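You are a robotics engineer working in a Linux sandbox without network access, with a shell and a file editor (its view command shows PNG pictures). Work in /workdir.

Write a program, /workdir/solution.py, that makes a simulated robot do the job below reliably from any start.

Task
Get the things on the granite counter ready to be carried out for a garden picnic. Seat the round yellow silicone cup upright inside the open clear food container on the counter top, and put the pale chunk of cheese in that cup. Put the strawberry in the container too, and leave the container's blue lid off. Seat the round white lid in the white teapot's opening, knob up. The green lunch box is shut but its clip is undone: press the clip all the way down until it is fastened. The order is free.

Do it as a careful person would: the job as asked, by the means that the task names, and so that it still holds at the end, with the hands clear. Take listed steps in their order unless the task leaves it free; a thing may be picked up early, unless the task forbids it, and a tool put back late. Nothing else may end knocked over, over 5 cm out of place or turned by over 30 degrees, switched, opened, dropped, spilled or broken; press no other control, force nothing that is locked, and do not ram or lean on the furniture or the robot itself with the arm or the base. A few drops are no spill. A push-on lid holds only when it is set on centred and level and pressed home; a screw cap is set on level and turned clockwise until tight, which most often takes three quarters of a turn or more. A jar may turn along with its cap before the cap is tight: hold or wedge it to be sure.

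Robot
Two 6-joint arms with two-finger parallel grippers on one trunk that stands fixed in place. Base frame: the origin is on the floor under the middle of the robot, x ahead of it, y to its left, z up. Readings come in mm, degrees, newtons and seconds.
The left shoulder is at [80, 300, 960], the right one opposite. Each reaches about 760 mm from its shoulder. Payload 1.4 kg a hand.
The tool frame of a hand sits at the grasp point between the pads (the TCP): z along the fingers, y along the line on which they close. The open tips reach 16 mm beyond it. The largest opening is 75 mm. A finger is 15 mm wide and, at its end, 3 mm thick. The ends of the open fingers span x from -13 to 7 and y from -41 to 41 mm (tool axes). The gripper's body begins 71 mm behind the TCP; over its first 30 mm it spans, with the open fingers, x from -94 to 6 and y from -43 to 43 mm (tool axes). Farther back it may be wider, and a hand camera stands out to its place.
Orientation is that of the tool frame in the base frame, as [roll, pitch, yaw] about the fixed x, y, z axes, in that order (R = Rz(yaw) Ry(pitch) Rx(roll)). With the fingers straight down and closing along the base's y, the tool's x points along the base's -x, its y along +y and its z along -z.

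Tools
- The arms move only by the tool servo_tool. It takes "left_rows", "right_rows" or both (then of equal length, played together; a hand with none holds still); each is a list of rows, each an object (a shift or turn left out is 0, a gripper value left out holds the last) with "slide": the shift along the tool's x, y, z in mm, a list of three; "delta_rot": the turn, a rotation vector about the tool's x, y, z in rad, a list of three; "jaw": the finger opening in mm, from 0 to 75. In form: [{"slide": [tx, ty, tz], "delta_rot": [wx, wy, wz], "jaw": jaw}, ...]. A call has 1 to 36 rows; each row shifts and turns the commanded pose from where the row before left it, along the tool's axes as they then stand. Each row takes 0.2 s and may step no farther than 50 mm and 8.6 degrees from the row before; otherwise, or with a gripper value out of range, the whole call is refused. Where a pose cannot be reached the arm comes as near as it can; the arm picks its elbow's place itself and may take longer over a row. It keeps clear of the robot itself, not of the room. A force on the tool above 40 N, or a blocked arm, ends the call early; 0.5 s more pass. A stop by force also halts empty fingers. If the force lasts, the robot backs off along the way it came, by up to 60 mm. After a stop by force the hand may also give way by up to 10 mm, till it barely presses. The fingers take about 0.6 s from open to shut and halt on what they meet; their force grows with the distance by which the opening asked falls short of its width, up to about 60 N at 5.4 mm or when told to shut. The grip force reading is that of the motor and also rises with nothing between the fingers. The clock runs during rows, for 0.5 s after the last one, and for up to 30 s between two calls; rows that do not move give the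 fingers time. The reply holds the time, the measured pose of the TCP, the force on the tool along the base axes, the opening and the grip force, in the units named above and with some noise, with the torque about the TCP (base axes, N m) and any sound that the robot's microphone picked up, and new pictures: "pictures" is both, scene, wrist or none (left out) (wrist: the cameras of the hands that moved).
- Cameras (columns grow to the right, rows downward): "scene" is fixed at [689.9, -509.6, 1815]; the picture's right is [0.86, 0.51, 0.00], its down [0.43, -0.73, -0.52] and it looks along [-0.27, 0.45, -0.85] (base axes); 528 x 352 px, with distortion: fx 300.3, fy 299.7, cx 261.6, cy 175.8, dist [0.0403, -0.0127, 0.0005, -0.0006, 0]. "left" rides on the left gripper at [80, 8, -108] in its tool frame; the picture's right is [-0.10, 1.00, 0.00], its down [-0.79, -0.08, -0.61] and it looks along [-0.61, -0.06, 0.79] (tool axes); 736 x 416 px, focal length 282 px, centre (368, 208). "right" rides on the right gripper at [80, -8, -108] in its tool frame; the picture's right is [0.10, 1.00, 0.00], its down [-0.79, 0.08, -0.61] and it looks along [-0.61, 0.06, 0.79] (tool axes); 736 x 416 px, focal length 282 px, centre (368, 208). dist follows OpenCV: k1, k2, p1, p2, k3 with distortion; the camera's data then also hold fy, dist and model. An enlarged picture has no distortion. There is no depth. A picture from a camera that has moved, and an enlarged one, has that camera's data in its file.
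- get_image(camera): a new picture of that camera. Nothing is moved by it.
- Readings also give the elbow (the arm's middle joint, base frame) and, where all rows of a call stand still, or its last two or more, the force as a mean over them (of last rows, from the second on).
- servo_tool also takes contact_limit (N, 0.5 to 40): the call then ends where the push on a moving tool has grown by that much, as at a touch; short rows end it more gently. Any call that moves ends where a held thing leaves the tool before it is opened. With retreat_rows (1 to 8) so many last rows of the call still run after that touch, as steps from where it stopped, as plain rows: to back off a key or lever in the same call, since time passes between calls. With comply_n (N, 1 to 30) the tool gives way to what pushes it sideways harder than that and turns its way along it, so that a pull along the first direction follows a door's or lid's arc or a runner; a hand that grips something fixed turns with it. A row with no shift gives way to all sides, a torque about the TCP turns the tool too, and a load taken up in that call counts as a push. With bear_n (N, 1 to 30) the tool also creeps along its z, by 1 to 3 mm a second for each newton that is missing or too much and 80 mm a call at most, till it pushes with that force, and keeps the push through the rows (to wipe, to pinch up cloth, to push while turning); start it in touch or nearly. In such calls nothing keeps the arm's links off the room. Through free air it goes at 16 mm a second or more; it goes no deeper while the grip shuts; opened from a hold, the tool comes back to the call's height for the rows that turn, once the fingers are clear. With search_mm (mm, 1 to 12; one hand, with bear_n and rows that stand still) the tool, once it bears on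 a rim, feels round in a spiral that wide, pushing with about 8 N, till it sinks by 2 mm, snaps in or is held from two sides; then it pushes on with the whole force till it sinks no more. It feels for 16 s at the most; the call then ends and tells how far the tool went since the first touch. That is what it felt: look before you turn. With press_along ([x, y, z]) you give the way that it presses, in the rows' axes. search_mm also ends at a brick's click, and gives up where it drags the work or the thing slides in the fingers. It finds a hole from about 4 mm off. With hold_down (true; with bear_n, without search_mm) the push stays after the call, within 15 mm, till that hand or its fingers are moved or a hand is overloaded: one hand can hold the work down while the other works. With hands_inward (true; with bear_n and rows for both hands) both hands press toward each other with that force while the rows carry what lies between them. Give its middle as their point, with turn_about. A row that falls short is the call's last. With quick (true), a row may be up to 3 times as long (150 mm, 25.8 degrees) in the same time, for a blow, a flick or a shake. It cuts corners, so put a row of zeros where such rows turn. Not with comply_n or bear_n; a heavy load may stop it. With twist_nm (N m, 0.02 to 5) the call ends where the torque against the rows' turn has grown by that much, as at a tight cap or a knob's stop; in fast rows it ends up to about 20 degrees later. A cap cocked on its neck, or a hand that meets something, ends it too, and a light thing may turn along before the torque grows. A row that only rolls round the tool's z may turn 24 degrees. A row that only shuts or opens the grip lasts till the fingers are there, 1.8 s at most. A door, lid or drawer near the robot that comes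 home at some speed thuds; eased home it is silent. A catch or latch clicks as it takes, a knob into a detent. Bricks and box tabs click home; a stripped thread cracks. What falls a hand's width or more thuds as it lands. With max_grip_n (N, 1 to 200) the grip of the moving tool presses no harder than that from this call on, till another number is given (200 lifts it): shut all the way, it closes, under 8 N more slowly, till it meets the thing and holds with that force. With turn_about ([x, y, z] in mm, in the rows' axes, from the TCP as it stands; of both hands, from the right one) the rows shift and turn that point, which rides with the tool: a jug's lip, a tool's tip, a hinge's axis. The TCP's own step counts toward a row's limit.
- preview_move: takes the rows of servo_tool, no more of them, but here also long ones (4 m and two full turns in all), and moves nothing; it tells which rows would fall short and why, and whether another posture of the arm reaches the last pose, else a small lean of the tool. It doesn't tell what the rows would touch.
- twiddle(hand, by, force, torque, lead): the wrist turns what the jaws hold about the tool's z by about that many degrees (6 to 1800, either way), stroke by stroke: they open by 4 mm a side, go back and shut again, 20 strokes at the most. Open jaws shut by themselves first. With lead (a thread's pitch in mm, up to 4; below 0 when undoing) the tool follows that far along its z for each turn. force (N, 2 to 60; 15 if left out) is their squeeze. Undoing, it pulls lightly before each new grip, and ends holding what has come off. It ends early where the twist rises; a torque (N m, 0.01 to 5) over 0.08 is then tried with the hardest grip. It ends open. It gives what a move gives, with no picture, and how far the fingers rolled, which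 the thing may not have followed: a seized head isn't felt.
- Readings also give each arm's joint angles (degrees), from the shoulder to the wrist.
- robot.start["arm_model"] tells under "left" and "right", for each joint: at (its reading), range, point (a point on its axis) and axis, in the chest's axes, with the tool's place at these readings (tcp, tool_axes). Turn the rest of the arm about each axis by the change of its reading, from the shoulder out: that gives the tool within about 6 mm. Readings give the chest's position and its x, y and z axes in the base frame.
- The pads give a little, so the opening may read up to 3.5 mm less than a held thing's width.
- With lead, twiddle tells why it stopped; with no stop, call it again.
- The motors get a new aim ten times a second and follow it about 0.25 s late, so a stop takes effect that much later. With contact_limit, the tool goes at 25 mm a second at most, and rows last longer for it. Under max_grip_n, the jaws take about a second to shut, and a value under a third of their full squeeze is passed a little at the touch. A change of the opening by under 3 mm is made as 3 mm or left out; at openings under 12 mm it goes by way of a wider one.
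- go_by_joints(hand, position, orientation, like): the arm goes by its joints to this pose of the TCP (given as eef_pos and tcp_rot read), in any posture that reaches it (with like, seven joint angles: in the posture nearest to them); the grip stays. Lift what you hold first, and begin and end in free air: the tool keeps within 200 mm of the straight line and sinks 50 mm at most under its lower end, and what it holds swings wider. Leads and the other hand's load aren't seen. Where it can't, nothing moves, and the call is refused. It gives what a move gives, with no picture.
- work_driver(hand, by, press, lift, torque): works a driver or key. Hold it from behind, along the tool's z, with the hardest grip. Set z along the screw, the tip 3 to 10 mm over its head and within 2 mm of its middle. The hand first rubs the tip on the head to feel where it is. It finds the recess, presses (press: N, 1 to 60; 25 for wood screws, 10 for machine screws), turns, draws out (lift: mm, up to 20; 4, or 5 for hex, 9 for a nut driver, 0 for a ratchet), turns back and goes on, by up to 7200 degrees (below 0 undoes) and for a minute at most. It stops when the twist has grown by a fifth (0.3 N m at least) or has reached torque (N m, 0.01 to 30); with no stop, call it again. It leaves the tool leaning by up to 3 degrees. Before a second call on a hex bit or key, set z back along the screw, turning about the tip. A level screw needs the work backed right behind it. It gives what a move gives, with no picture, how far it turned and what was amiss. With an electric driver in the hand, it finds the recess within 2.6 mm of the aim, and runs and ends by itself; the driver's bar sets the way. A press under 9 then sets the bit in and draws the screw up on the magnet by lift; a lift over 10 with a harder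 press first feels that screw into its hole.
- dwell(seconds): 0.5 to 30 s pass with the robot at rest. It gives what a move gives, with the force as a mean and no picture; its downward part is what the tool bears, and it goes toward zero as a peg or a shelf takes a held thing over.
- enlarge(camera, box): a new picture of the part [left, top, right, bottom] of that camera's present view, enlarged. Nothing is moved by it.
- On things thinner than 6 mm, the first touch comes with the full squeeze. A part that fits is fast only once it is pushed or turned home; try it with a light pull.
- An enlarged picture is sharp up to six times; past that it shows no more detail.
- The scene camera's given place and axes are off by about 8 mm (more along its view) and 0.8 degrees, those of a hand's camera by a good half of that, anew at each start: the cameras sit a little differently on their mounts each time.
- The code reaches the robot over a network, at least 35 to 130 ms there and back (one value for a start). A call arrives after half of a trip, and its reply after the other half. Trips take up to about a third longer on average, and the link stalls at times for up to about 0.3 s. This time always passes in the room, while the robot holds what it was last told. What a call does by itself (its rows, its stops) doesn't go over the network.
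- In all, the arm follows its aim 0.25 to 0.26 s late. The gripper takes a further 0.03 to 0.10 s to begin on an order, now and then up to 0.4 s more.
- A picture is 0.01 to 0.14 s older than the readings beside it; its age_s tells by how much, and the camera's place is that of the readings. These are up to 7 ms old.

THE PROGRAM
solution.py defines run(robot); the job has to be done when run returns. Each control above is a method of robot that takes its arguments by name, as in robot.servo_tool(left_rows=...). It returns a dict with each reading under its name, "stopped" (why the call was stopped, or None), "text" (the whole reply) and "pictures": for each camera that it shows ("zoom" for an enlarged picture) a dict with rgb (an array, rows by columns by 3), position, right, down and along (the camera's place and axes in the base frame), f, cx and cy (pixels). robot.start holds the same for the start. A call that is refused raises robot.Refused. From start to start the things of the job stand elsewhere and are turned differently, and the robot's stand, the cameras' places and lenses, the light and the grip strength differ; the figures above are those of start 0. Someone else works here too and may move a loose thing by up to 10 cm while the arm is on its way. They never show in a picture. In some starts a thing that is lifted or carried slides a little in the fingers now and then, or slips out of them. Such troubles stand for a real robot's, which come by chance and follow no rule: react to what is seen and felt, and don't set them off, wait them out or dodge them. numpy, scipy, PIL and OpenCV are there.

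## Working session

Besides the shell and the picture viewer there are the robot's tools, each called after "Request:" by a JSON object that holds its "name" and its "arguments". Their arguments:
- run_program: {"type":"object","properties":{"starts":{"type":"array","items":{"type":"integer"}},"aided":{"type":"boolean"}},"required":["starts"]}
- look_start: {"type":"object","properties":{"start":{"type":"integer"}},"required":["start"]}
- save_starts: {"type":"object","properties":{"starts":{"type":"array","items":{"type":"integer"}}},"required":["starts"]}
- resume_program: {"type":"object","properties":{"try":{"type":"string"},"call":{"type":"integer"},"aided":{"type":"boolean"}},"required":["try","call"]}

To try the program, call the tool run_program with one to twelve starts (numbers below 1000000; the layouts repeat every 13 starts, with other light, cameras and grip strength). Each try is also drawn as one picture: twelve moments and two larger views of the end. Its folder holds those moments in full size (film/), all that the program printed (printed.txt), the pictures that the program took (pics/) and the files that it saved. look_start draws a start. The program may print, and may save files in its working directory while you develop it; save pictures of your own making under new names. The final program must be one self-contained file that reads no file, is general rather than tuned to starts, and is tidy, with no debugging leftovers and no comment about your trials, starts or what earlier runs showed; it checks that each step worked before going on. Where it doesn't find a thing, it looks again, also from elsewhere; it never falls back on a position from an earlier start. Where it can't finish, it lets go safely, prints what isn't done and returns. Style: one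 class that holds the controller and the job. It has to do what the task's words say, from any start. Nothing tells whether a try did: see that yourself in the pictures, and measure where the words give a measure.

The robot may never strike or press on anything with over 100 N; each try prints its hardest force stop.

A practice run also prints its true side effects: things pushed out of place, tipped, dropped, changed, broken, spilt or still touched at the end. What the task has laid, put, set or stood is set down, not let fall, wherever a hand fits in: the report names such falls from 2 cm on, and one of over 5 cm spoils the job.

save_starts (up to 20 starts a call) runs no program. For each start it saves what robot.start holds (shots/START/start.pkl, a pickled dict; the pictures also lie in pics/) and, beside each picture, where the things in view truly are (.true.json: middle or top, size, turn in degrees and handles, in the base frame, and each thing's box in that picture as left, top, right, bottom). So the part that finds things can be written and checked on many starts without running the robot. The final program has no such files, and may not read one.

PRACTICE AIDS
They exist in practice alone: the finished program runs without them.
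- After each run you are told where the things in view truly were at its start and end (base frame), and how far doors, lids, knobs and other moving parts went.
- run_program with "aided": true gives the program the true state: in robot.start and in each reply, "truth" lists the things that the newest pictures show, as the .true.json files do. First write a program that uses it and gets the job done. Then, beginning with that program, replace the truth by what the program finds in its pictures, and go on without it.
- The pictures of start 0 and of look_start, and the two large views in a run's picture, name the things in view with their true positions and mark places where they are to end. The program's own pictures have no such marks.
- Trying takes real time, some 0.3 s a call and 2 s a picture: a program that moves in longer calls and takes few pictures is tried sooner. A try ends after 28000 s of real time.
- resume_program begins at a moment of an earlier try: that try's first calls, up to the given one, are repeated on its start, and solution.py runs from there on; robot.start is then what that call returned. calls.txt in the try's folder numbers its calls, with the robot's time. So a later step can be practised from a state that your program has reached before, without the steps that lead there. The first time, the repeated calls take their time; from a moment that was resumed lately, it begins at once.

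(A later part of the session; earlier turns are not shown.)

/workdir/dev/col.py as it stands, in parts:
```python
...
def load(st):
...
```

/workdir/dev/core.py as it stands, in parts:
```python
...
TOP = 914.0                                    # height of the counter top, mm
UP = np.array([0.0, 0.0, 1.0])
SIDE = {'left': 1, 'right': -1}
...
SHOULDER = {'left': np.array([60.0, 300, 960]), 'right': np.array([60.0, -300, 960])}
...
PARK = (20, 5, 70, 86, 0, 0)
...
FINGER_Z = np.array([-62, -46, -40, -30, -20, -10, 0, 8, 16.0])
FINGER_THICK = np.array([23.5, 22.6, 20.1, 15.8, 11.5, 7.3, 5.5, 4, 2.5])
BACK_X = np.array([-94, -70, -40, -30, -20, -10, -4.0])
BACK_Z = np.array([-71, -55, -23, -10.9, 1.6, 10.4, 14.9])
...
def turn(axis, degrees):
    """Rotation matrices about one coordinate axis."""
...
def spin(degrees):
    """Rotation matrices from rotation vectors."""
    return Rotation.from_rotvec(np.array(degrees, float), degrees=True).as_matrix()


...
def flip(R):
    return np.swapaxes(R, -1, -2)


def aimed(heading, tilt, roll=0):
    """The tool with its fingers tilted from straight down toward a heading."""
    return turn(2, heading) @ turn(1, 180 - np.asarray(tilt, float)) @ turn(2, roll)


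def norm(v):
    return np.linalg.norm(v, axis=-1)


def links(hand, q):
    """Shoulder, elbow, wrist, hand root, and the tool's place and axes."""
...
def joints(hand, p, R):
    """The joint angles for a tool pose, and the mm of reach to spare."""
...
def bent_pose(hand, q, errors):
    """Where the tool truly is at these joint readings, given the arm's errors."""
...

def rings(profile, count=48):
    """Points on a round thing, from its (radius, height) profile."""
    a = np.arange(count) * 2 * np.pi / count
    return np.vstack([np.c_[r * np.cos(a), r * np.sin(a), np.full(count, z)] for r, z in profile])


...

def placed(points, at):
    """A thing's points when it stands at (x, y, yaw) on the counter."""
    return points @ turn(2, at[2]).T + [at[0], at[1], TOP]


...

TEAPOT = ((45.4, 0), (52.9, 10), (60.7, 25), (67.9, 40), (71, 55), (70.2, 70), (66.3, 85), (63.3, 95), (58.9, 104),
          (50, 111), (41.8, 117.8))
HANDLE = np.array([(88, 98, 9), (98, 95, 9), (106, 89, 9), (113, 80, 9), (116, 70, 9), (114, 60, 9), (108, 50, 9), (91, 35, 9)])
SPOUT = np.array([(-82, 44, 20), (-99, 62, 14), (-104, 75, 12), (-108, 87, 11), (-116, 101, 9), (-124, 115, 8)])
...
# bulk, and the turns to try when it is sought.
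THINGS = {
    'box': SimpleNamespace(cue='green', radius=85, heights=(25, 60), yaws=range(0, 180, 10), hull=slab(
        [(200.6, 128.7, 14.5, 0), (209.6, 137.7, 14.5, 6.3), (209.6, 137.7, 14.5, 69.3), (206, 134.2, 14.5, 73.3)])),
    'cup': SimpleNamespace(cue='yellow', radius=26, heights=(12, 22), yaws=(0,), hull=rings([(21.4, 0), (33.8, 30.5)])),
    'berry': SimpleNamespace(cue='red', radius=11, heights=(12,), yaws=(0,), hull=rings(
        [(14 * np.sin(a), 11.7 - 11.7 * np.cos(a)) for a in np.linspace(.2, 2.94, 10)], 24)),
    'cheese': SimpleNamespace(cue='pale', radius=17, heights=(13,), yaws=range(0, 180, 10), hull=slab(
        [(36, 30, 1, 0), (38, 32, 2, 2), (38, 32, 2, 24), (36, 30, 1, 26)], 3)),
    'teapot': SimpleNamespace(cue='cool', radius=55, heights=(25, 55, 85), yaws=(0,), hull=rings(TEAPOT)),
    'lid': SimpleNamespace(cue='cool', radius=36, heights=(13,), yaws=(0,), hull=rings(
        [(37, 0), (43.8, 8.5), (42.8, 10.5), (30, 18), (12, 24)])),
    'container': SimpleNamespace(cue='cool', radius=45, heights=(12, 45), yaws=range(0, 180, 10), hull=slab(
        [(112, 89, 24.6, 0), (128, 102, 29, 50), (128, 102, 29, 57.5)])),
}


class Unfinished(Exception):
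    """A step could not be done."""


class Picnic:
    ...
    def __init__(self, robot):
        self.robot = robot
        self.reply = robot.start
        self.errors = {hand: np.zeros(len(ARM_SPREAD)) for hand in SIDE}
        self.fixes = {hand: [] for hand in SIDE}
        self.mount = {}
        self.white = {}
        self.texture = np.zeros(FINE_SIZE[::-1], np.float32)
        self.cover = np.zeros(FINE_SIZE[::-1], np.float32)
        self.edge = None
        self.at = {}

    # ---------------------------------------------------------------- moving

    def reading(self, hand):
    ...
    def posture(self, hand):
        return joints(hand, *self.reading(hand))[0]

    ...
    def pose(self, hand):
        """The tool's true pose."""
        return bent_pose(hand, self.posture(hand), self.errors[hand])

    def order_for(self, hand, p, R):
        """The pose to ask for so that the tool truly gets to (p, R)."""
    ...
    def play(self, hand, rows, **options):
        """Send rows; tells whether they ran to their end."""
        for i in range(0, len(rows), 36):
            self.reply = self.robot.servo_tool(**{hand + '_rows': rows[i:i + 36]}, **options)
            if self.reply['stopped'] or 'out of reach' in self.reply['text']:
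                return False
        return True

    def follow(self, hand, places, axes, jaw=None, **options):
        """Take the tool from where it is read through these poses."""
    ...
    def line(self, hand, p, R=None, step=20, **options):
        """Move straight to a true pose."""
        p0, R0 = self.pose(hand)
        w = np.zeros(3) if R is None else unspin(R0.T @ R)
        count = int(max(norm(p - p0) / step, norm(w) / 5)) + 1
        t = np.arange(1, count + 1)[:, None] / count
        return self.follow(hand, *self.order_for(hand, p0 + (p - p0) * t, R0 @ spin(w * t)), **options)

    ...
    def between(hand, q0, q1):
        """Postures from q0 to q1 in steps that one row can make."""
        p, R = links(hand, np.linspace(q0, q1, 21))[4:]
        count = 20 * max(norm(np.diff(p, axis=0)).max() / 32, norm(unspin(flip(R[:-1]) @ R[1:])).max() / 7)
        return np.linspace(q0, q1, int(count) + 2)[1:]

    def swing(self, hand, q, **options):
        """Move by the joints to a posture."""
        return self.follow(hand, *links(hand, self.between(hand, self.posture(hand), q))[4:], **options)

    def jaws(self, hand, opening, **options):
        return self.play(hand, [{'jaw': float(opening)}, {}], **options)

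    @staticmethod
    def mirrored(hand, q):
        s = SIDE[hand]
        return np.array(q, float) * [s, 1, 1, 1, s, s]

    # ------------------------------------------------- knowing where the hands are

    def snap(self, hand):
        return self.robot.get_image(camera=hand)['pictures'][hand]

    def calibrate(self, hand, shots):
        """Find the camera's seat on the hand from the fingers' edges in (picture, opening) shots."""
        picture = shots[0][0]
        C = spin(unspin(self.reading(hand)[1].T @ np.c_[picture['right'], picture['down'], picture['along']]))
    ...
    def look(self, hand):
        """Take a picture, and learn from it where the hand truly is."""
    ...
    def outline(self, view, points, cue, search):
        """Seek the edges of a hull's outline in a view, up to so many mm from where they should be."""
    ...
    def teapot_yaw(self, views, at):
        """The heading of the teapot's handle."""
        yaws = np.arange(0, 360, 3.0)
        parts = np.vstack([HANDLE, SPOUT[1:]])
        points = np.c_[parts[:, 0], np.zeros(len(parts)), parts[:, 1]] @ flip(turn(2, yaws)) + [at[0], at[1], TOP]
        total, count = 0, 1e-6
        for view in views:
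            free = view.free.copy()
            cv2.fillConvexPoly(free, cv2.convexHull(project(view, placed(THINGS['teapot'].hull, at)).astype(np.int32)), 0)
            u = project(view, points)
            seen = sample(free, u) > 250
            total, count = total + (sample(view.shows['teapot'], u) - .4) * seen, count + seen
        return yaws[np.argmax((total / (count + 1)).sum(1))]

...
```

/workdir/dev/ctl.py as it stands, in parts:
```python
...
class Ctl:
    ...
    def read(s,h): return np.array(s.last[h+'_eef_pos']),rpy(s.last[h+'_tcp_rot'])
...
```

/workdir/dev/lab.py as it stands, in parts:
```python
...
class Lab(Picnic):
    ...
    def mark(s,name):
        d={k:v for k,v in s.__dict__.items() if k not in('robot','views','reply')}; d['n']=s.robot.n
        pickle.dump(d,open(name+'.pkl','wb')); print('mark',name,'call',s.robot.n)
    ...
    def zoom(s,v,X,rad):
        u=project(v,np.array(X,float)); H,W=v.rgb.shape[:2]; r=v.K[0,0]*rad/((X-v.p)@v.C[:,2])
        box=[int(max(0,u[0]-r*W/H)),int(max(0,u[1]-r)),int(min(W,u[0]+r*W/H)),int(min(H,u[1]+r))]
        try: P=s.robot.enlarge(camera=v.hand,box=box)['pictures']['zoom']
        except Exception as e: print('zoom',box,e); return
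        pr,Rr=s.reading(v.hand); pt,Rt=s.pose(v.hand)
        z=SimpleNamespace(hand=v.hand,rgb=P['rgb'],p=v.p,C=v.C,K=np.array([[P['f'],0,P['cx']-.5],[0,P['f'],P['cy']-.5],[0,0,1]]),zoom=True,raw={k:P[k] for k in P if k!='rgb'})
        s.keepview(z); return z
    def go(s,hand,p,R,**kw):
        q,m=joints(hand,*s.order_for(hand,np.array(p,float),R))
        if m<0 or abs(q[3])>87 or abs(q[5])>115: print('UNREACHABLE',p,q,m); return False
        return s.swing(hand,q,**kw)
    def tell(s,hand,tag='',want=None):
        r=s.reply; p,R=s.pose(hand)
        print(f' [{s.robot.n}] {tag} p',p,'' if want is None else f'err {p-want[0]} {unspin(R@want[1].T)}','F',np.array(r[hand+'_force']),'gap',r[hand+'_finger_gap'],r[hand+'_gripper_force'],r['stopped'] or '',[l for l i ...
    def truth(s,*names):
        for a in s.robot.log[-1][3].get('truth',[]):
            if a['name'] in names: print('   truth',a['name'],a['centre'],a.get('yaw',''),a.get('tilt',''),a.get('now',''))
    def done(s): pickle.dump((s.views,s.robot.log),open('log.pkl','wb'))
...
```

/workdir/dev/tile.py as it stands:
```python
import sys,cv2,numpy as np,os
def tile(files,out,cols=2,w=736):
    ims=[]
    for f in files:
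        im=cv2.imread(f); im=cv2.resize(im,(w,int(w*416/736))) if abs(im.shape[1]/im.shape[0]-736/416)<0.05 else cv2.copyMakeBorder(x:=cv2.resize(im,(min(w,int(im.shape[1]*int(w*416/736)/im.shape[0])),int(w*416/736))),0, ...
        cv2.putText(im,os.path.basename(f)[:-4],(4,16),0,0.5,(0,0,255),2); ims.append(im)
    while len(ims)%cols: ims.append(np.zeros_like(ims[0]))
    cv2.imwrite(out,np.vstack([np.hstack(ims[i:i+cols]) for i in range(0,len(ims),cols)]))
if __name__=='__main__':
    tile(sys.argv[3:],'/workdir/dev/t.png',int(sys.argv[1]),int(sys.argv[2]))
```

View /workdir/dev/t.png

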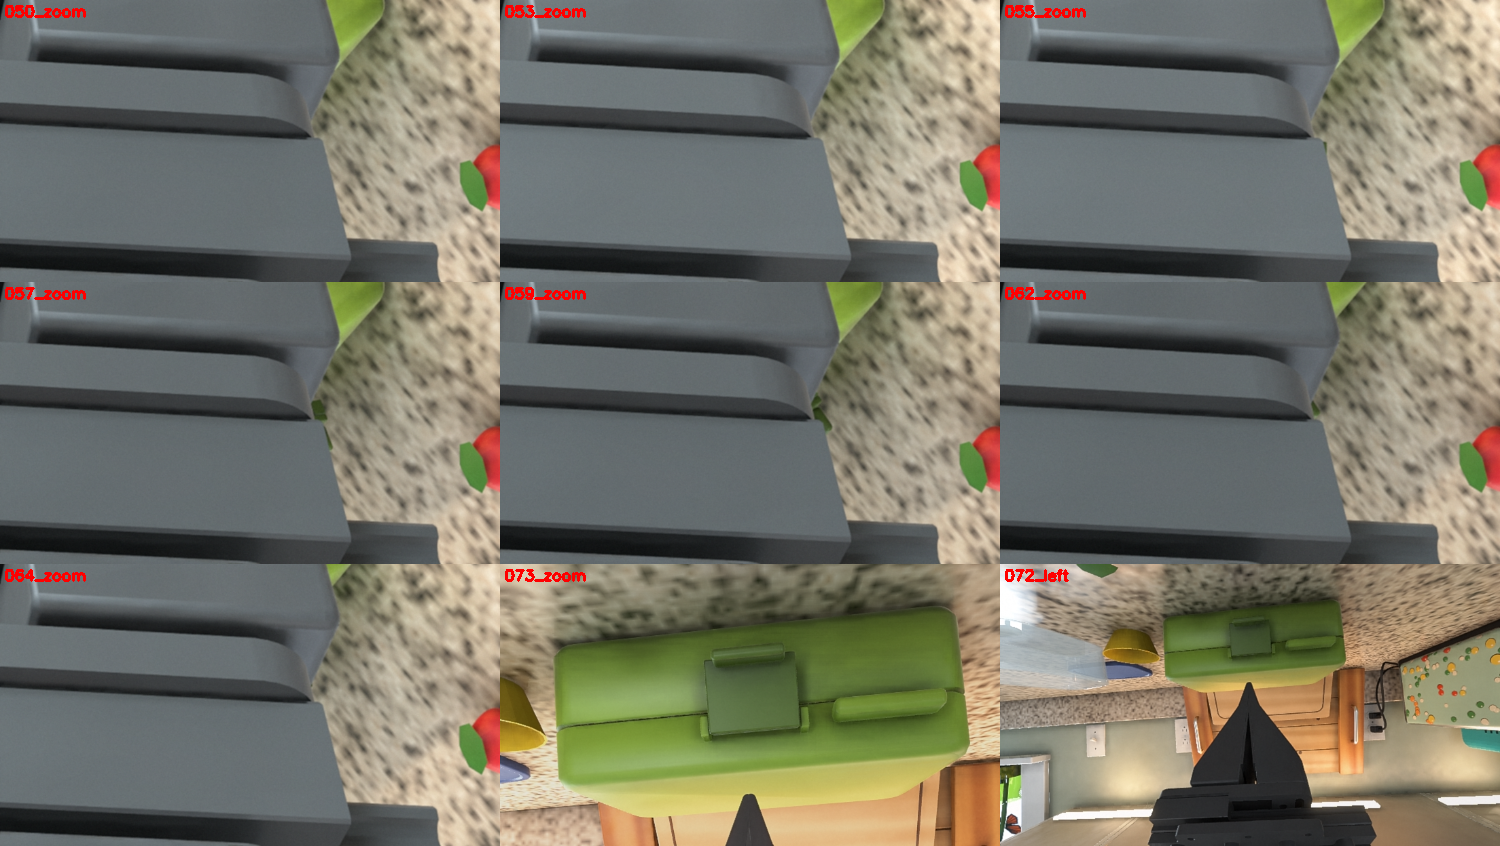

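```bash
cd /workdir/dev
python3 - <<'E'
s=open('core.py').read()
a=s.index("def rings("); b=s.index("def placed(")
s=s[:a]+'''def shape(cue, profile, core=(0, 0), wall=0, top=(), extras=(), radius=0, heights=()):
    """A thing whose outside lies `profile` (offset, height) off a rectangle of half sides `core`.

    It holds its hull's points, a table of distances to it and balls (x, y, z, r) for what sticks out.
    `radius` and `heights` tell where its bulk is, `cue` which colour cue shows its outline.
    """
    profile = np.array(profile, float)
    a = np.linspace(0, np.pi / 2, 7 if core[0] else 13)
    hull = np.unique(np.vstack([np.c_[i * (core[0] + r * np.cos(a)), j * (core[1] + r * np.sin(a)), np.full(len(a), z)]
                                for r, z in profile for i in (1, -1) for j in (1, -1)]).round(3), axis=0)
    inside = np.maximum(profile[::-1] - [wall, 0], [0, wall]) if wall else np.reshape(top, (-1, 2))
    section = np.vstack([[-200, -200], [profile[0, 0], -200], profile, inside])
    section = np.vstack([section, [-200, section[-1, 1]]])
    solid = cv2.fillPoly(np.zeros((640, 640), np.uint8), [((section + 100) * 2).round().astype(np.int32)], 1)
    distance = (ndimage.distance_transform_edt(1 - solid) - ndimage.distance_transform_edt(solid)) / 2
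    return SimpleNamespace(cue=cue, hull=hull, core=np.array(core), distance=distance, extras=np.reshape(extras, (-1, 4)),
                           radius=radius, heights=heights, yaws=range(0, 180, 10) if core[0] else (0,))


def distance_to(thing, local):
    """The distance of points, given in a thing's own frame, from that thing."""
    d = abs(local[..., :2]) - thing.core
    offset = norm(np.maximum(d, 0)) + np.minimum(d.max(-1), 0)
    cell = ((np.stack([local[..., 2], offset]) + 100) * 2 + .5).clip(0, 639).astype(int)
    distance = thing.distance[cell[0], cell[1]]
    for ball in thing.extras:
        distance = np.minimum(distance, norm(local - ball[:3]) - ball[3])
    return distance


'''+s[b:]
a=s.index("TEAPOT = ("); b=s.index("class Unfinished")
s=s[:a]+'''THINGS = {
    'box': shape('green', [(10, 0), (14.5, 6.3), (14.5, 69.3), (12.7, 73.3)], core=(90.3, 54.4), radius=85, heights=(25, 60),
                 extras=[(x, y, 62, 14) for x in (-14, 0, 14) for y in (76, 92)] + [(x, 72, 48, 10) for x in (40, 60, 80)]),
    'cup': shape('yellow', [(21.4, 0), (33.8, 30.5)], wall=2, radius=26, heights=(12, 22)),
    'berry': shape('red', [(14 * np.sin(a), 11.7 - 11.7 * np.cos(a)) for a in np.linspace(.2, 2.94, 8)],
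                   extras=[(0, 0, 16, 16)], radius=11, heights=(12,)),
    'cheese': shape('pale', [(1, 0), (2, 2), (2, 24), (1, 26)], core=(17, 14), radius=17, heights=(13,)),
    'teapot': shape('cool', [(45.4, 0), (52.9, 10), (60.7, 25), (67.9, 40), (71, 55), (70.2, 70), (66.3, 85), (63.3, 95),
                             (58.9, 104), (50, 111), (41.8, 117.8)], radius=55, heights=(25, 55, 85),
                    extras=[(x, 0, z, r) for x, z, r in (
                        (88, 98, 9), (98, 95, 9), (106, 89, 9), (113, 80, 9), (116, 70, 9), (114, 60, 9), (108, 50, 9),
                        (91, 35, 9), (-90, 52, 17), (-99, 62, 14), (-104, 75, 12), (-108, 87, 11), (-116, 101, 9), (-124, 115, 8))]),
    'lid': shape('cool', [(37, 0), (43.8, 8.5), (42.8, 10.5), (30, 18), (12, 24)], radius=36, heights=(13,),
                 top=[(6, 26), (6, 30), (10, 33), (10, 37), (6, 40)]),
    'container': shape('cool', [(22, 0), (29, 50), (29, 57.5)], core=(34.5, 22.3), wall=3, radius=45, heights=(12, 45)),
}


'''+s[b:]
s=s.replace("""        parts = np.vstack([HANDLE, SPOUT[1:]])
        points = np.c_[parts[:, 0], np.zeros(len(parts)), parts[:, 1]] @ flip(turn(2, yaws)) + [at[0], at[1], TOP]
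""","""        points = THINGS['teapot'].extras[:, :3] @ flip(turn(2, yaws)) + [at[0], at[1], TOP]
""")
s=s.replace("""        self.at = {}
""","""        self.at = {}
        self.base = {}
        self.load = {hand: np.zeros((0, 4)) for hand in SIDE}
""")
s=s.replace("""    # ------------------------------------------------- knowing where""",'''    # -------------------------------------------------------------- planning

    def slack(self, hand, p, R):
        """The postures for true poses, and how far (mm or degrees) they are from the arm's limits."""
        q, spare = joints(hand, *self.order_for(hand, p, R))
        limits = np.stack([spare, 88 - abs(q[..., 3]), 85 - abs(q[..., 4]), 116 - abs(q[..., 5]), 160 - q[..., 2], q[..., 1] + 40])
        return q, limits.min(0)

    def hand_balls(self, hand, gap):
        """Balls (x, y, z, r) in the tool frame that outline the fingers, and those that fill the rest of the hand."""
        z = np.r_[16:-40:-4, -40:-63:-7]
        thick, back = np.interp(z, FINGER_Z, FINGER_THICK), np.interp(z, BACK_Z, BACK_X)
        fingers = np.vstack([np.c_[x, side * (gap / 2 + y), z, 0 * z] for side in (1, -1)
                             for x, y in ((6.5 + 0 * z, 0 * z), (6.5 + 0 * z, thick), (back, 0 * z), (back, thick / 2 + 1.5))])
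        origin, C = self.mount[hand]
        camera = (origin + [80, 8 * SIDE[hand], -108]) / 2 - 15 * C[:, 2]
        body = [(x, y, z, 14) for x in (-6, -30, -55, -80) for y in (-31, 0, 31) for z in (-72, -92)]
        body += [(-44, 0, z, 36) for z in (-125, -150, -175)] + [(*camera, 21)]
        body += [(*(camera * t + np.array([0, 0, -115]) * (1 - t)), 8) for t in (0, .2, .4, .6)]
        return fingers, np.array(body)

    def room(self, points, skip=()):
        """The distance of points from the counter, the cabinet over it and the things."""
        ahead, over = self.edge - points[..., 0], points[..., 2] - TOP
        room = np.hypot(np.maximum(ahead, 0), np.maximum(over, 0)) + np.minimum(np.maximum(ahead, over), 0)
        room = np.minimum(room, np.maximum(ahead + 280, 430 - over))
        for name, at in self.at.items():
            if name not in skip:
                offset = points - [at[0], at[1], TOP + self.base.get(name, 0)]
                near = norm(offset) < 230
                room[near] = np.minimum(room[near], distance_to(THINGS[name], offset[near] @ turn(2, at[2])))
        return room

    def clearance(self, hand, p, R, gap, gripped=()):
        """How far the fingers, and how far the rest of the arm, keep off everything at true poses."""
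        fingers, body = self.hand_balls(hand, gap)
        _, elbow, wrist = links(hand, joints(hand, p, R)[0])[:3]
        arm = wrist[..., None, :] + (elbow - wrist)[..., None, :] * np.linspace(0, .8, 6)[:, None]
        near = self.room(fingers[:, :3] @ flip(R) + p[..., None, :], gripped).min(-1)
        far = (self.room(body[:, :3] @ flip(R) + p[..., None, :]) - body[:, 3]).min(-1)
        return near, np.minimum(far, self.room(arm).min(-1) - 42)

    def raised(self, hand, p, R, height, back=0.0):
        """A pose so much higher and back along the fingers, tilted or drawn in as far as the reach needs it."""
        p = p + height * UP - back * R[:, 2]
        outward = np.r_[(p - SHOULDER[hand])[:2], 0]
        outward /= norm(outward)
        extra, inward = (g.ravel() for g in np.meshgrid(np.arange(0, 46, 1.5), np.arange(0, 121, 15)))
        places, axes = p - inward[:, None] * outward, spin(extra[:, None] * np.cross(outward, UP)) @ R
        slack = self.slack(hand, places, axes)[1]
        best = np.argmin(extra + inward + 100 * np.maximum(5 - slack, 0))
        return places[best], axes[best]

    def travel(self, hand, q, jaw=None):
        """Go to a posture by the first of some ways that keeps well clear of everything."""
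        q0, gap = self.posture(hand), max(self.gap(hand), jaw or 0)
        ends = [bent_pose(hand, end, self.errors[hand]) for end in (q0, q)]
        ways = [[q]]
        for height in (50, 110, 170):
            first, last = (self.slack(hand, *self.raised(hand, *end, height, height / 3))[0] for end in ends)
            ways += [[first, q], [last, q], [first, last, q]]
        ways.append([first, np.r_[first[0], -5, 70, 80, 0, first[5] / 2], np.r_[last[0], -5, 70, 80, 0, last[5] / 2], last, q])
        best = None
        for way in ways:
            path = np.vstack([self.between(hand, a, b) for a, b in zip([q0] + way, way)])
            p, R = bent_pose(hand, np.vstack([q0, path]), self.errors[hand])
            room = np.minimum(*self.clearance(hand, p, R, gap))
            for ball in self.load[hand]:
                room = np.minimum(room, self.room(p + R @ ball[:3]) - ball[3])
            wanted = np.minimum(30, np.minimum(room[0] + norm(p - p[0]) / 4, room[-1] + norm(p - p[-1]) / 4) - 2)
            lack = (wanted - room).max()
            if best is None or lack < best[0]:
                best = lack, path
            if lack <= 0:
                break
        return self.follow(hand, *links(hand, best[1])[4:], jaw=jaw)

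    def vantage(self, hand, target, distance=200, steep=55, heading=None):
        """A free posture from which the hand's camera sees a spot well."""
        grid = np.meshgrid(np.arange(-75, 76, 7.5), (-5, 10, 25, 40), (25, 40, 55, 70, 90), (55, 70, 84), (-30, 0, 30),
                           (-95, -60, -30, 0, 30, 60, 95))
        q = np.stack(grid, -1).reshape(-1, 6)
        p, R = bent_pose(hand, q, self.errors[hand])
        origin, C = self.mount[hand]
        ray = target - (p + R @ origin)
        seen = np.einsum('ni,nij->nj', ray, R @ C)
        across, down = (np.degrees(np.arctan2(seen[:, i], seen[:, 2])) for i in (0, 1))
        cost = (across / 20) ** 2 + ((down + 19) / 5) ** 2 + ((norm(ray) - distance) / 60) ** 2
        cost += ((np.degrees(np.arcsin(-ray[:, 2] / norm(ray))) - steep) / 15) ** 2 + (norm(q - self.posture(hand)) / 120) ** 2
        if heading is not None:
            cost += (((np.degrees(np.arctan2(ray[:, 1], ray[:, 0])) - heading + 180) % 360 - 180) / 20) ** 2
        cost += 1e3 * (SIDE[hand] * p[:, 1] < -150) + 1e3 * (p[:, 0] < 250) + 1e3 * (p[:, 2] < TOP + 70)
        best = np.argsort(cost)[:300]
        room = np.minimum(*self.clearance(hand, p[best], R[best], self.gap(hand)))
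        return q[best[np.argmin(cost[best] + np.maximum(45 - room, 0))]]

    # ------------------------------------------------- knowing where''')
open('core.py','w').write(s)
E
sed -i 's/d=pickle.load(open(state,.rb.)); s.robot.n/d=pickle.load(open(state,"rb")); s.robot.n/' lab.py
cat > ../solution.py <<'E'
import sys
sys.path.insert(0,'/workdir/dev')
from lab import *
def run(robot):
    c=Lab(robot,'/workdir/runs/008_start0/surveyed.pkl')
    try:
        b=c.at['box']; piv=np.array([b[0]-71.6,b[1],TOP+54]); h='left'
        q=c.vantage('right',piv,300,25,90); print(q); c.travel('right',q); vr=c.look('right')
        R=aimed(0,48); tip=R@[3,0,15]
        def arc(a,r=(-22,0,11)): return piv+turn(1,-a)@r-tip
        c.go(h,arc(0)+[0,0,45],R,jaw=0); c.look(h)
        c.line(h,arc(0)+[0,0,25],R); c.line(h,arc(0)+[0,0,15],R)
        for a in (0,20,40,55,68):
            c.line(h,arc(a),R,step=4); c.tell(h,f'a{a}',(arc(a),R))
            if a in(0,40,68): c.zoom(vr,piv,50); c.truth('lunch box clip','lunch box')
        c.mark('touch')
        d=c.pose(h)[1].T@np.array([np.sin(.45),0,-np.cos(.45)])
        for f in (5,10,15,20,25):
            c.play(h,[{}]*8,bear_n=f,press_along=d.tolist()); c.tell(h,f'bear{f}',(arc(90),R)); c.zoom(vr,piv,50); c.truth('lunch box clip','lunch box')
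            if f==10: print(c.reply['text'])
        c.line(h,arc(90)+[-25,0,25],R); c.line(h,arc(0)+[-20,0,45],R); v=c.look(h);c.zoom(v,piv,60); c.truth('lunch box clip','lunch box')
        c.swing(h,c.mirrored(h,PARK))
    finally: c.done()
E
export OMP_NUM_THREADS=1; python3 off1.py 0 5 | sed 's/cup.*chee/ chee/'
```

```text
0 10 edge15 sc0.25  box 10,-0,0°(0.55)  chee 10,-1,-0°(0.68) teap 11,-1,-2°(0.63) lid 10,-1(0.71) cont 11,-0,-1°(0.76) t 10+4
5 10 edge2 sc0.15  box -1,-2,-0°(0.55)  chee -1,-2,0°(0.75) teap -1,-3,3°(0.71) lid -1,-3(0.86) cont -1,-2,-0°(0.54) t 9+3
```

Request:
{"name": "resume_program", "arguments": {"try": "008_start0", "call": 32, "aided": true}}

```text
start 0: the program ran to its end; ended at 90 s after 29 calls; force stops 0; side effects: lunch box was pushed out of place; picture: runs/010_start0/film.png
truly, at the start (base frame, mm): muffin cup middle [577.0, 217.0, 930.0], turned -76.0 degrees; food container middle [566.0, 98.0, 943.0], turned -165.0 degrees; parmesan chunk middle [406.0, 77.0, 927.0], turned -130.0 degrees; strawberry middle [430.0, 295.0, 928.0], turned 155.0 degrees; teapot lid middle [408.0, -32.0, 934.0], turned -101.0 degrees; teapot middle [615.0, -295.0, 973.0], turned 179.0 degrees; lunch box clip middle [489.0, 383.0, 976.0], turned to 90.0 degrees (shut 0.0, open 90.0); dishwasher start button middle [376.0, -325.0, 835.0], slid to -0.0 (shut 0.0, open 3.0); lunch box middle [576.0, 383.0, 936.0], turned -90.0 degrees; lunch box lid middle [577.0, 385.0, 982.0], turned to -0.0 degrees (shut 0.0, open 105.0); narrow cabinet drawer middle [581.0, 387.0, 775.0], slid to 0.0 (shut 0.0, open 400.0); dishwasher door middle [405.0, -122.0, 489.0], turned to 0.0 degrees (shut 0.0, open 88.0)
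truly, at the end (base frame, mm): muffin cup middle [577.0, 217.0, 930.0], turned -76.0 degrees; food container middle [566.0, 98.0, 943.0], turned -165.0 degrees; parmesan chunk middle [406.0, 77.0, 927.0], turned -130.0 degrees; strawberry middle [430.0, 295.0, 928.0], turned 155.0 degrees; teapot lid middle [408.0, -32.0, 934.0], turned -101.0 degrees; teapot middle [615.0, -295.0, 973.0], turned 179.0 degrees; lunch box clip middle [579.0, 376.0, 950.0], turned to 7.2 degrees (shut 0.0, open 90.0); lunch box lid middle [658.0, 379.0, 982.0], turned to -0.0 degrees (shut 0.0, open 105.0); lid middle [720.0, 73.0, 919.0], turned -90.0 degrees; lunch box middle [657.0, 377.0, 936.0], turned -89.0 degrees
truly, parts that move: lunch box clip turns from 0 (shut) to 90 (open) degrees: 90 at the start, 6.4 to 90 on the way, 7.2 at the end; dishwasher start button slides from 0 (shut) to 3 (open) mm: -0 at the start, -0 to -0 on the way, -0 at the end; lunch box lid turns from 0 (shut) to 105 (open) degrees: -0 at the start, -0 to -0 on the way, -0 at the end; narrow cabinet drawer slides from 0 (shut) to 400 (open) mm: 0 at the start, 0 to 0 on the way, 0 at the end; dishwasher door turns from 0 (shut) to 88 (open) degrees: 0 at the start, 0 to 0 on the way, 0 at the end; toaster cancel button slides from 0 (shut) to 3 (open) mm: -0 at the start, -0 to -0 on the way, -0 at the end
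 lunch box clip [489.0, 383.0, 961.0]   48.9
   truth lunch box [576.0, 383.0, 936.0] -90.0 0 
 [44] a55 p [482.3 382.7 969.5] err [-1.6 -0.6  1. ] [ 0.1  0.  -0.2] F [-1.4  0.9  2.5] gap 0.0 46.4  
 [45] a68 p [485.6 383.  962.1] err [-1.5 -0.2 -1.9] [ 0.   0.4 -0.2] F [-2.9 -0.5  1.5] gap 0.0 45.8  
   truth lunch box clip [498.0, 383.0, 950.0]   7.1
   truth lunch box [576.0, 383.0, 936.0] -90.0 0 
mark touch call 46
 [47] bear5 p [497.3 386.1 960.8] err [2.9 2.8 2.5] [ 0.4 -1.7  0.1] F [-3.   0.4  4.4] gap 0.0 46.2  
   truth lunch box clip [510.0, 383.0, 950.0]   6.8
   truth lunch box [588.0, 383.0, 936.0] -90.0 0 
 [49] bear10 p [516.6 390.7 959.4] err [22.1  7.4  1.1] [ 1.2 -5.4  0.1] F [-3.4 -0.1  7.3] gap 0.0 46.2  
   truth lunch box clip [530.0, 383.0, 950.0]   6.7
   truth lunch box [608.0, 382.0, 936.0] -91.0 0 
t: 76.3
left_eef_pos: [515.2, 389.9, 958.3]
left_tcp_rot: [171.4, 53.3, 169.1]
left_force: [-3.4, -0.1, 7.3]
left_mean force: [-3.66, 0.03, 7.4]
left_moment: [-0.04, -0.04, -0.04]
left_finger_gap: 0.0
left_gripper_force: 46.2
left_joint angles: [-13.8, 8.8, 0.0, 114.5, 3.6, 78.7, -14.7]
left_elbow: [118.9, 313.9, 1221.2]
right_eef_pos: [423.9, 137.6, 1083.1]
right_tcp_rot: [-145.0, 41.2, -49.1]
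right_force: [-2.9, -3.8, -1.9]
right_mean force: [-3.53, -3.02, -2.23]
right_moment: [-0.07, -0.01, -0.06]
right_finger_gap: 12.1
right_gripper_force: 0.1
right_joint angles: [45.3, 38.3, 0.0, 42.2, 54.7, 60.4, -59.6]
right_elbow: [189.0, -168.9, 1167.0]
left joints allow a turn about the tool's z of: [100.0, -130.0]
chest position: [-0.1, -0.0, 959.9]
chest axes: [[1.0, 0.0, 0.0002], [0.0, 1.0, 0.0001], [-0.0002, -0.0001, 1.0]]
 [51] bear15 p [541.7 395.9 957.1] err [47.2 12.6 -1.2] [  2.3 -10.3   0.2] F [-6.8  0.3  9.6] gap 0.0 46.4  
   truth lunch box clip [556.0, 383.0, 950.0]   6.4
   truth lunch box [634.0, 382.0, 936.0] -91.0 0 
 [53] bear20 p [563.7 401.  940.7] err [ 69.2  17.8 -17.6] [  3.6 -11.8   0.6] F [-1.5  1.3 15.1] gap 0.0 46.3  
   truth lunch box clip [580.0, 380.0, 950.0]   7.2
   truth lunch box [658.0, 379.0, 936.0] -91.0 0 
 [55] bear25 p [565.2 401.9 934.4] err [ 70.7  18.6 -23.8] [ 3.9 -9.7  0.9] F [-6.   0.7 25.9] gap 0.0 46.1  
   truth lunch box clip [580.0, 380.0, 950.0]   7.2
   truth lunch box [659.0, 379.0, 936.0] -91.0 0 
 [59] look left 200 moved [ 0.6 -1.9  0.2] [ 0.  -0.1 -0.2] sd [1.1 1.9 1.5 0.1 0.3 0.3]
   truth lunch box clip [579.0, 376.0, 950.0]   7.2
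   truth lunch box [657.0, 377.0, 936.0] -89.0 0
```

```bash
cd /workdir; python3 dev/tile.py 3 500 $(ls runs/010_start0/pics/*right.png | tail -1) $(ls runs/010_start0/pics/*zoom.png | sed -n '1,5p')
```

```text
(no output)
```

View /workdir/dev/t.png

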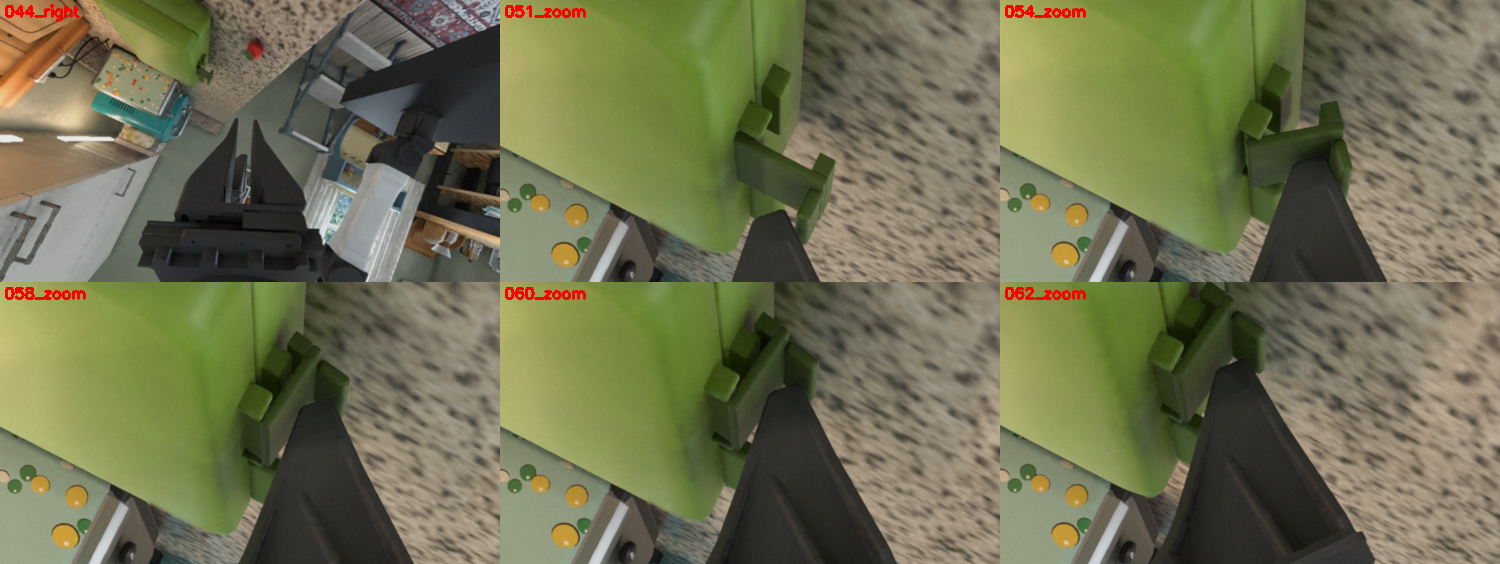

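```bash
cd /workdir
cat > solution.py <<'E'
import sys
sys.path.insert(0,'/workdir/dev')
from lab import *
def run(robot):
    c=Lab(robot,'/workdir/runs/008_start0/surveyed.pkl')
    try:
        b=c.at['box']; piv=np.array([b[0]-71.6,b[1],TOP+54]); h='left'
        c.travel('right',np.array([45,35,45,60,-30,-60.])+[-8,-10,0,10,10,0]); vr=c.look('right')
        R=aimed(0,20,90)@turn(1,-14.5); tip=R@[3,0,15.5]
        def arc(a,r=(-21,0,10)): return piv+turn(1,-a)@r-tip
        c.go(h,arc(0)+[0,0,45],R,jaw=0); c.look(h)
        c.line(h,arc(0)+[0,0,25],R); c.line(h,arc(0)+[0,0,15],R)
        for a in (0,20,40,55,68,78):
            c.line(h,arc(a),R,step=4); c.tell(h,f'a{a}',(arc(a),R))
            if a in(0,78): c.zoom(vr,piv,50); c.truth('lunch box clip','lunch box')
        c.mark('touch')
        d=c.pose(h)[1].T@np.array([np.sin(.25),0,-np.cos(.25)])
        for k in range(12):
            c.play(h,[{'slide':(d*2).tolist()}]*2); c.tell(h,f'step{k}',(arc(90),R))
            if k%2: c.zoom(vr,piv,50); c.truth('lunch box clip','lunch box')
            if c.reply[h+'_force'][2]>30 or c.reply['stopped']: break
        c.play(h,[{'slide':(-d*10).tolist()}]*6)
        c.line(h,arc(0)+[-20,0,45],R); v=c.look(h);c.zoom(v,piv,60); c.truth('lunch box clip','lunch box')
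        c.swing(h,c.mirrored(h,PARK))
    finally: c.done()
E
```

```text
(no output)
```

Request:
{"name": "resume_program", "arguments": {"try": "008_start0", "call": 32, "aided": true}}

```text
start 0: the program ran to its end; ended at 95 s after 37 calls; force stops 0; side effects: none; picture: runs/011_start0/film.png
truly, at the start (base frame, mm): muffin cup middle [577.0, 217.0, 930.0], turned -76.0 degrees; food container middle [566.0, 98.0, 943.0], turned -165.0 degrees; parmesan chunk middle [406.0, 77.0, 927.0], turned -130.0 degrees; strawberry middle [430.0, 295.0, 928.0], turned 155.0 degrees; teapot lid middle [408.0, -32.0, 934.0], turned -101.0 degrees; teapot middle [615.0, -295.0, 973.0], turned 179.0 degrees; lunch box clip middle [489.0, 383.0, 976.0], turned to 90.0 degrees (shut 0.0, open 90.0); dishwasher start button middle [376.0, -325.0, 835.0], slid to -0.0 (shut 0.0, open 3.0); lunch box middle [576.0, 383.0, 936.0], turned -90.0 degrees; lunch box lid middle [577.0, 385.0, 982.0], turned to -0.0 degrees (shut 0.0, open 105.0); narrow cabinet drawer middle [581.0, 387.0, 775.0], slid to 0.0 (shut 0.0, open 400.0); dishwasher door middle [405.0, -122.0, 489.0], turned to 0.0 degrees (shut 0.0, open 88.0)
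truly, at the end (base frame, mm): muffin cup middle [577.0, 217.0, 930.0], turned -76.0 degrees; food container middle [566.0, 98.0, 943.0], turned -165.0 degrees; parmesan chunk middle [406.0, 77.0, 927.0], turned -130.0 degrees; strawberry middle [430.0, 295.0, 928.0], turned 155.0 degrees; teapot lid middle [408.0, -32.0, 934.0], turned -101.0 degrees; teapot middle [615.0, -295.0, 973.0], turned 179.0 degrees; lunch box clip middle [513.0, 384.0, 950.0], turned to 7.3 degrees (shut 0.0, open 90.0); lunch box lid middle [592.0, 389.0, 982.0], turned to -0.0 degrees (shut 0.0, open 105.0); lunch box middle [591.0, 387.0, 936.0], turned -88.0 degrees; lid middle [720.0, 73.0, 919.0], turned -90.0 degrees
truly, parts that move: lunch box clip turns from 0 (shut) to 90 (open) degrees: 90 at the start, 5.7 to 90 on the way, 7.3 at the end; dishwasher start button slides from 0 (shut) to 3 (open) mm: -0 at the start, -0 to -0 on the way, -0 at the end; lunch box lid turns from 0 (shut) to 105 (open) degrees: -0 at the start, -0 to -0 on the way, -0 at the end; narrow cabinet drawer slides from 0 (shut) to 400 (open) mm: 0 at the start, 0 to 0 on the way, 0 at the end; dishwasher door turns from 0 (shut) to 88 (open) degrees: 0 at the start, 0 to 0 on the way, 0 at the end; toaster cancel button slides from 0 (shut) to 3 (open) mm: -0 at the start, -0 to -0 on the way, -0 at the end
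 
 [43] a55 p [487.1 384.  976.1] err [-1.9 -0.2  4.8] [-0.1 -0.3  0.2] F [1.8 0.2 2.4] gap 0.0 46.3  
 [44] a68 p [490.4 384.  966.2] err [-1.7 -0.2 -0.9] [-0.2  0.3  0.1] F [-3.7 -0.9  0. ] gap 0.0 45.8  
 [45] a78 p [493.3 384.2 963.9] err [-1.8 -0.  -0.4] [-0.3  0.3  0. ] F [-4.5 -0.2 -1.2] gap 0.0 45.9  
   truth lunch box clip [498.0, 383.0, 951.0]   9.0
   truth lunch box [577.0, 383.0, 936.0] -90.0 0 
mark touch call 46
 [47] step0 p [494.2 384.4 963.1] err [-5.   0.2  1.3] [-0.2  0.2  0.1] F [-3.1  0.4  1.5] gap 0.0 45.9  
 [48] step1 p [494.4 384.3 962.8] err [-4.8  0.1  1. ] [-0.3  0.2  0.3] F [-2.4  0.7  3. ] gap 0.0 46.0  
   truth lunch box clip [498.0, 383.0, 950.0]   6.9
   truth lunch box [577.0, 383.0, 936.0] -90.0 0 
 [50] step2 p [496.2 384.7 963. ] err [-3.1  0.5  1.2] [-0.2 -0.3  0.2] F [-1.4 -0.4  4.6] gap 0.0 46.1  
 [51] step3 p [499.3 384.9 962.4] err [0.1 0.7 0.6] [-0.1 -0.9  0.3] F [-4.6  0.3  5.3] gap 0.0 45.7  
   truth lunch box clip [504.0, 384.0, 950.0]   6.7
   truth lunch box [582.0, 383.0, 936.0] -90.0 0 
 [53] step4 p [501.5 385.3 962.3] err [2.2 1.1 0.5] [-0.  -1.5  0.2] F [-1.   0.5  7.3] gap 0.0 46.1  
 [54] step5 p [504.8 385.7 961.8] err [5.6 1.4 0. ] [ 0.1 -2.4  0.3] F [-2.3  0.   6.7] gap 0.0 46.2  
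   truth lunch box clip [510.0, 384.0, 950.0]   6.6
   truth lunch box [588.0, 383.0, 936.0] -91.0 0 
 [56] step6 p [505.2 385.6 961.3] err [ 6.   1.3 -0.5] [ 0.1 -2.4  0.3] F [-2.4  0.6  9.7] gap 0.0 46.1  
 [57] step7 p [511.1 386.4 961.1] err [11.9  2.1 -0.7] [ 0.3 -3.8  0.3] F [-3.1  0.6  9.2] gap 0.0 45.7  
   truth lunch box clip [517.0, 385.0, 950.0]   6.4
   truth lunch box [595.0, 384.0, 936.0] -91.0 0 
 [59] step8 p [511.4 386.5 960.7] err [12.2  2.2 -1.1] [ 0.3 -3.8  0.3] F [-3.  -0.5 12.1] gap 0.0 45.7  
 [60] step9 p [517.2 387.3 960.6] err [18.   3.  -1.2] [ 0.5 -5.2  0.1] F [-5.1 -1.1 11.2] gap 0.0 46.3  
   truth lunch box clip [524.0, 386.0, 950.0]   6.1
   truth lunch box [602.0, 385.0, 936.0] -91.0 0 
 [62] step10 p [517.5 387.1 960.3] err [18.3  2.8 -1.5] [ 0.5 -5.2  0.1] F [-3.7 -0.4 12.5] gap 0.0 46.2  
 [63] step11 p [522.9 387.9 959.8] err [23.7  3.6 -2. ] [ 0.8 -6.3  0. ] F [-2.8  0.7 13.5] gap 0.0 45.8  
   truth lunch box clip [530.0, 387.0, 950.0]   5.7
   truth lunch box [607.0, 383.0, 936.0] -93.0 0 
 [67] look left 169 moved [ 0.4 -2.1 -0.7] [-0.1  0.  -0.3] sd [2.4 2.4 3.1 0.4 0.4 0.3]
   truth lunch box clip [513.0, 384.0, 950.0]   7.3
   truth lunch box [591.0, 387.0, 936.0] -88.0 0
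```

```bash
cd /workdir; cat > solution.py <<'E'
import sys
sys.path.insert(0,'/workdir/dev')
from lab import *
def run(robot):
    c=Lab(robot,'/workdir/runs/008_start0/surveyed.pkl')
    try:
        b=c.at['box']; piv=np.array([b[0]-71.6,b[1],TOP+54]); h='left'
        c.travel('right',np.array([45,35,45,60,-30,-60.])+[-8,-10,0,10,10,0]); vr=c.look('right')
        R=aimed(0,16,90)@turn(1,-14.5); tip=R@[3,0,15.5]
        def arc(a,r=(-22,0,14)): return piv+turn(1,-a)@r-tip
        c.go(h,arc(0)+[0,0,45],R,jaw=0); c.look(h)
        c.line(h,arc(0)+[0,0,25],R); c.line(h,arc(0)+[0,0,15],R)
        for a in (0,20,40,55,68,78,83):
            c.line(h,arc(a,(-23,0,min(15,10+a/8))),R,step=4)
        c.tell(h,'at',(arc(83),R)); c.zoom(vr,piv,50); c.truth('lunch box clip','lunch box')
        c.mark('touch'); p0=c.pose(h)[0]; n0=len(c.robot.log)
        for k in range(20):
            c.line(h,np.r_[p0[:2],c.pose(h)[0][2]-5],R,step=3); c.tell(h,f'step{k}',(p0,R))
            if k%3==2: c.zoom(vr,piv,50); c.truth('lunch box clip','lunch box')
            if c.reply[h+'_force'][2]>33 or c.reply['stopped'] or c.pose(h)[0][2]<p0[2]-14: break
        c.zoom(vr,piv,50); c.truth('lunch box clip','lunch box')
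        rows=[r for l in c.robot.log[n0:] if l[1]=='servo_tool' for r in l[2]['left_rows']]
        c.play(h,[{k:[-x for x in v] for k,v in r.items()} for r in rows[::-1]])
        c.line(h,arc(0)+[-20,0,45],R); v=c.look(h);c.zoom(v,piv,60); c.truth('lunch box clip','lunch box')
        c.swing(h,c.mirrored(h,PARK))
    finally: c.done()
E
```

```text
(no output)
```

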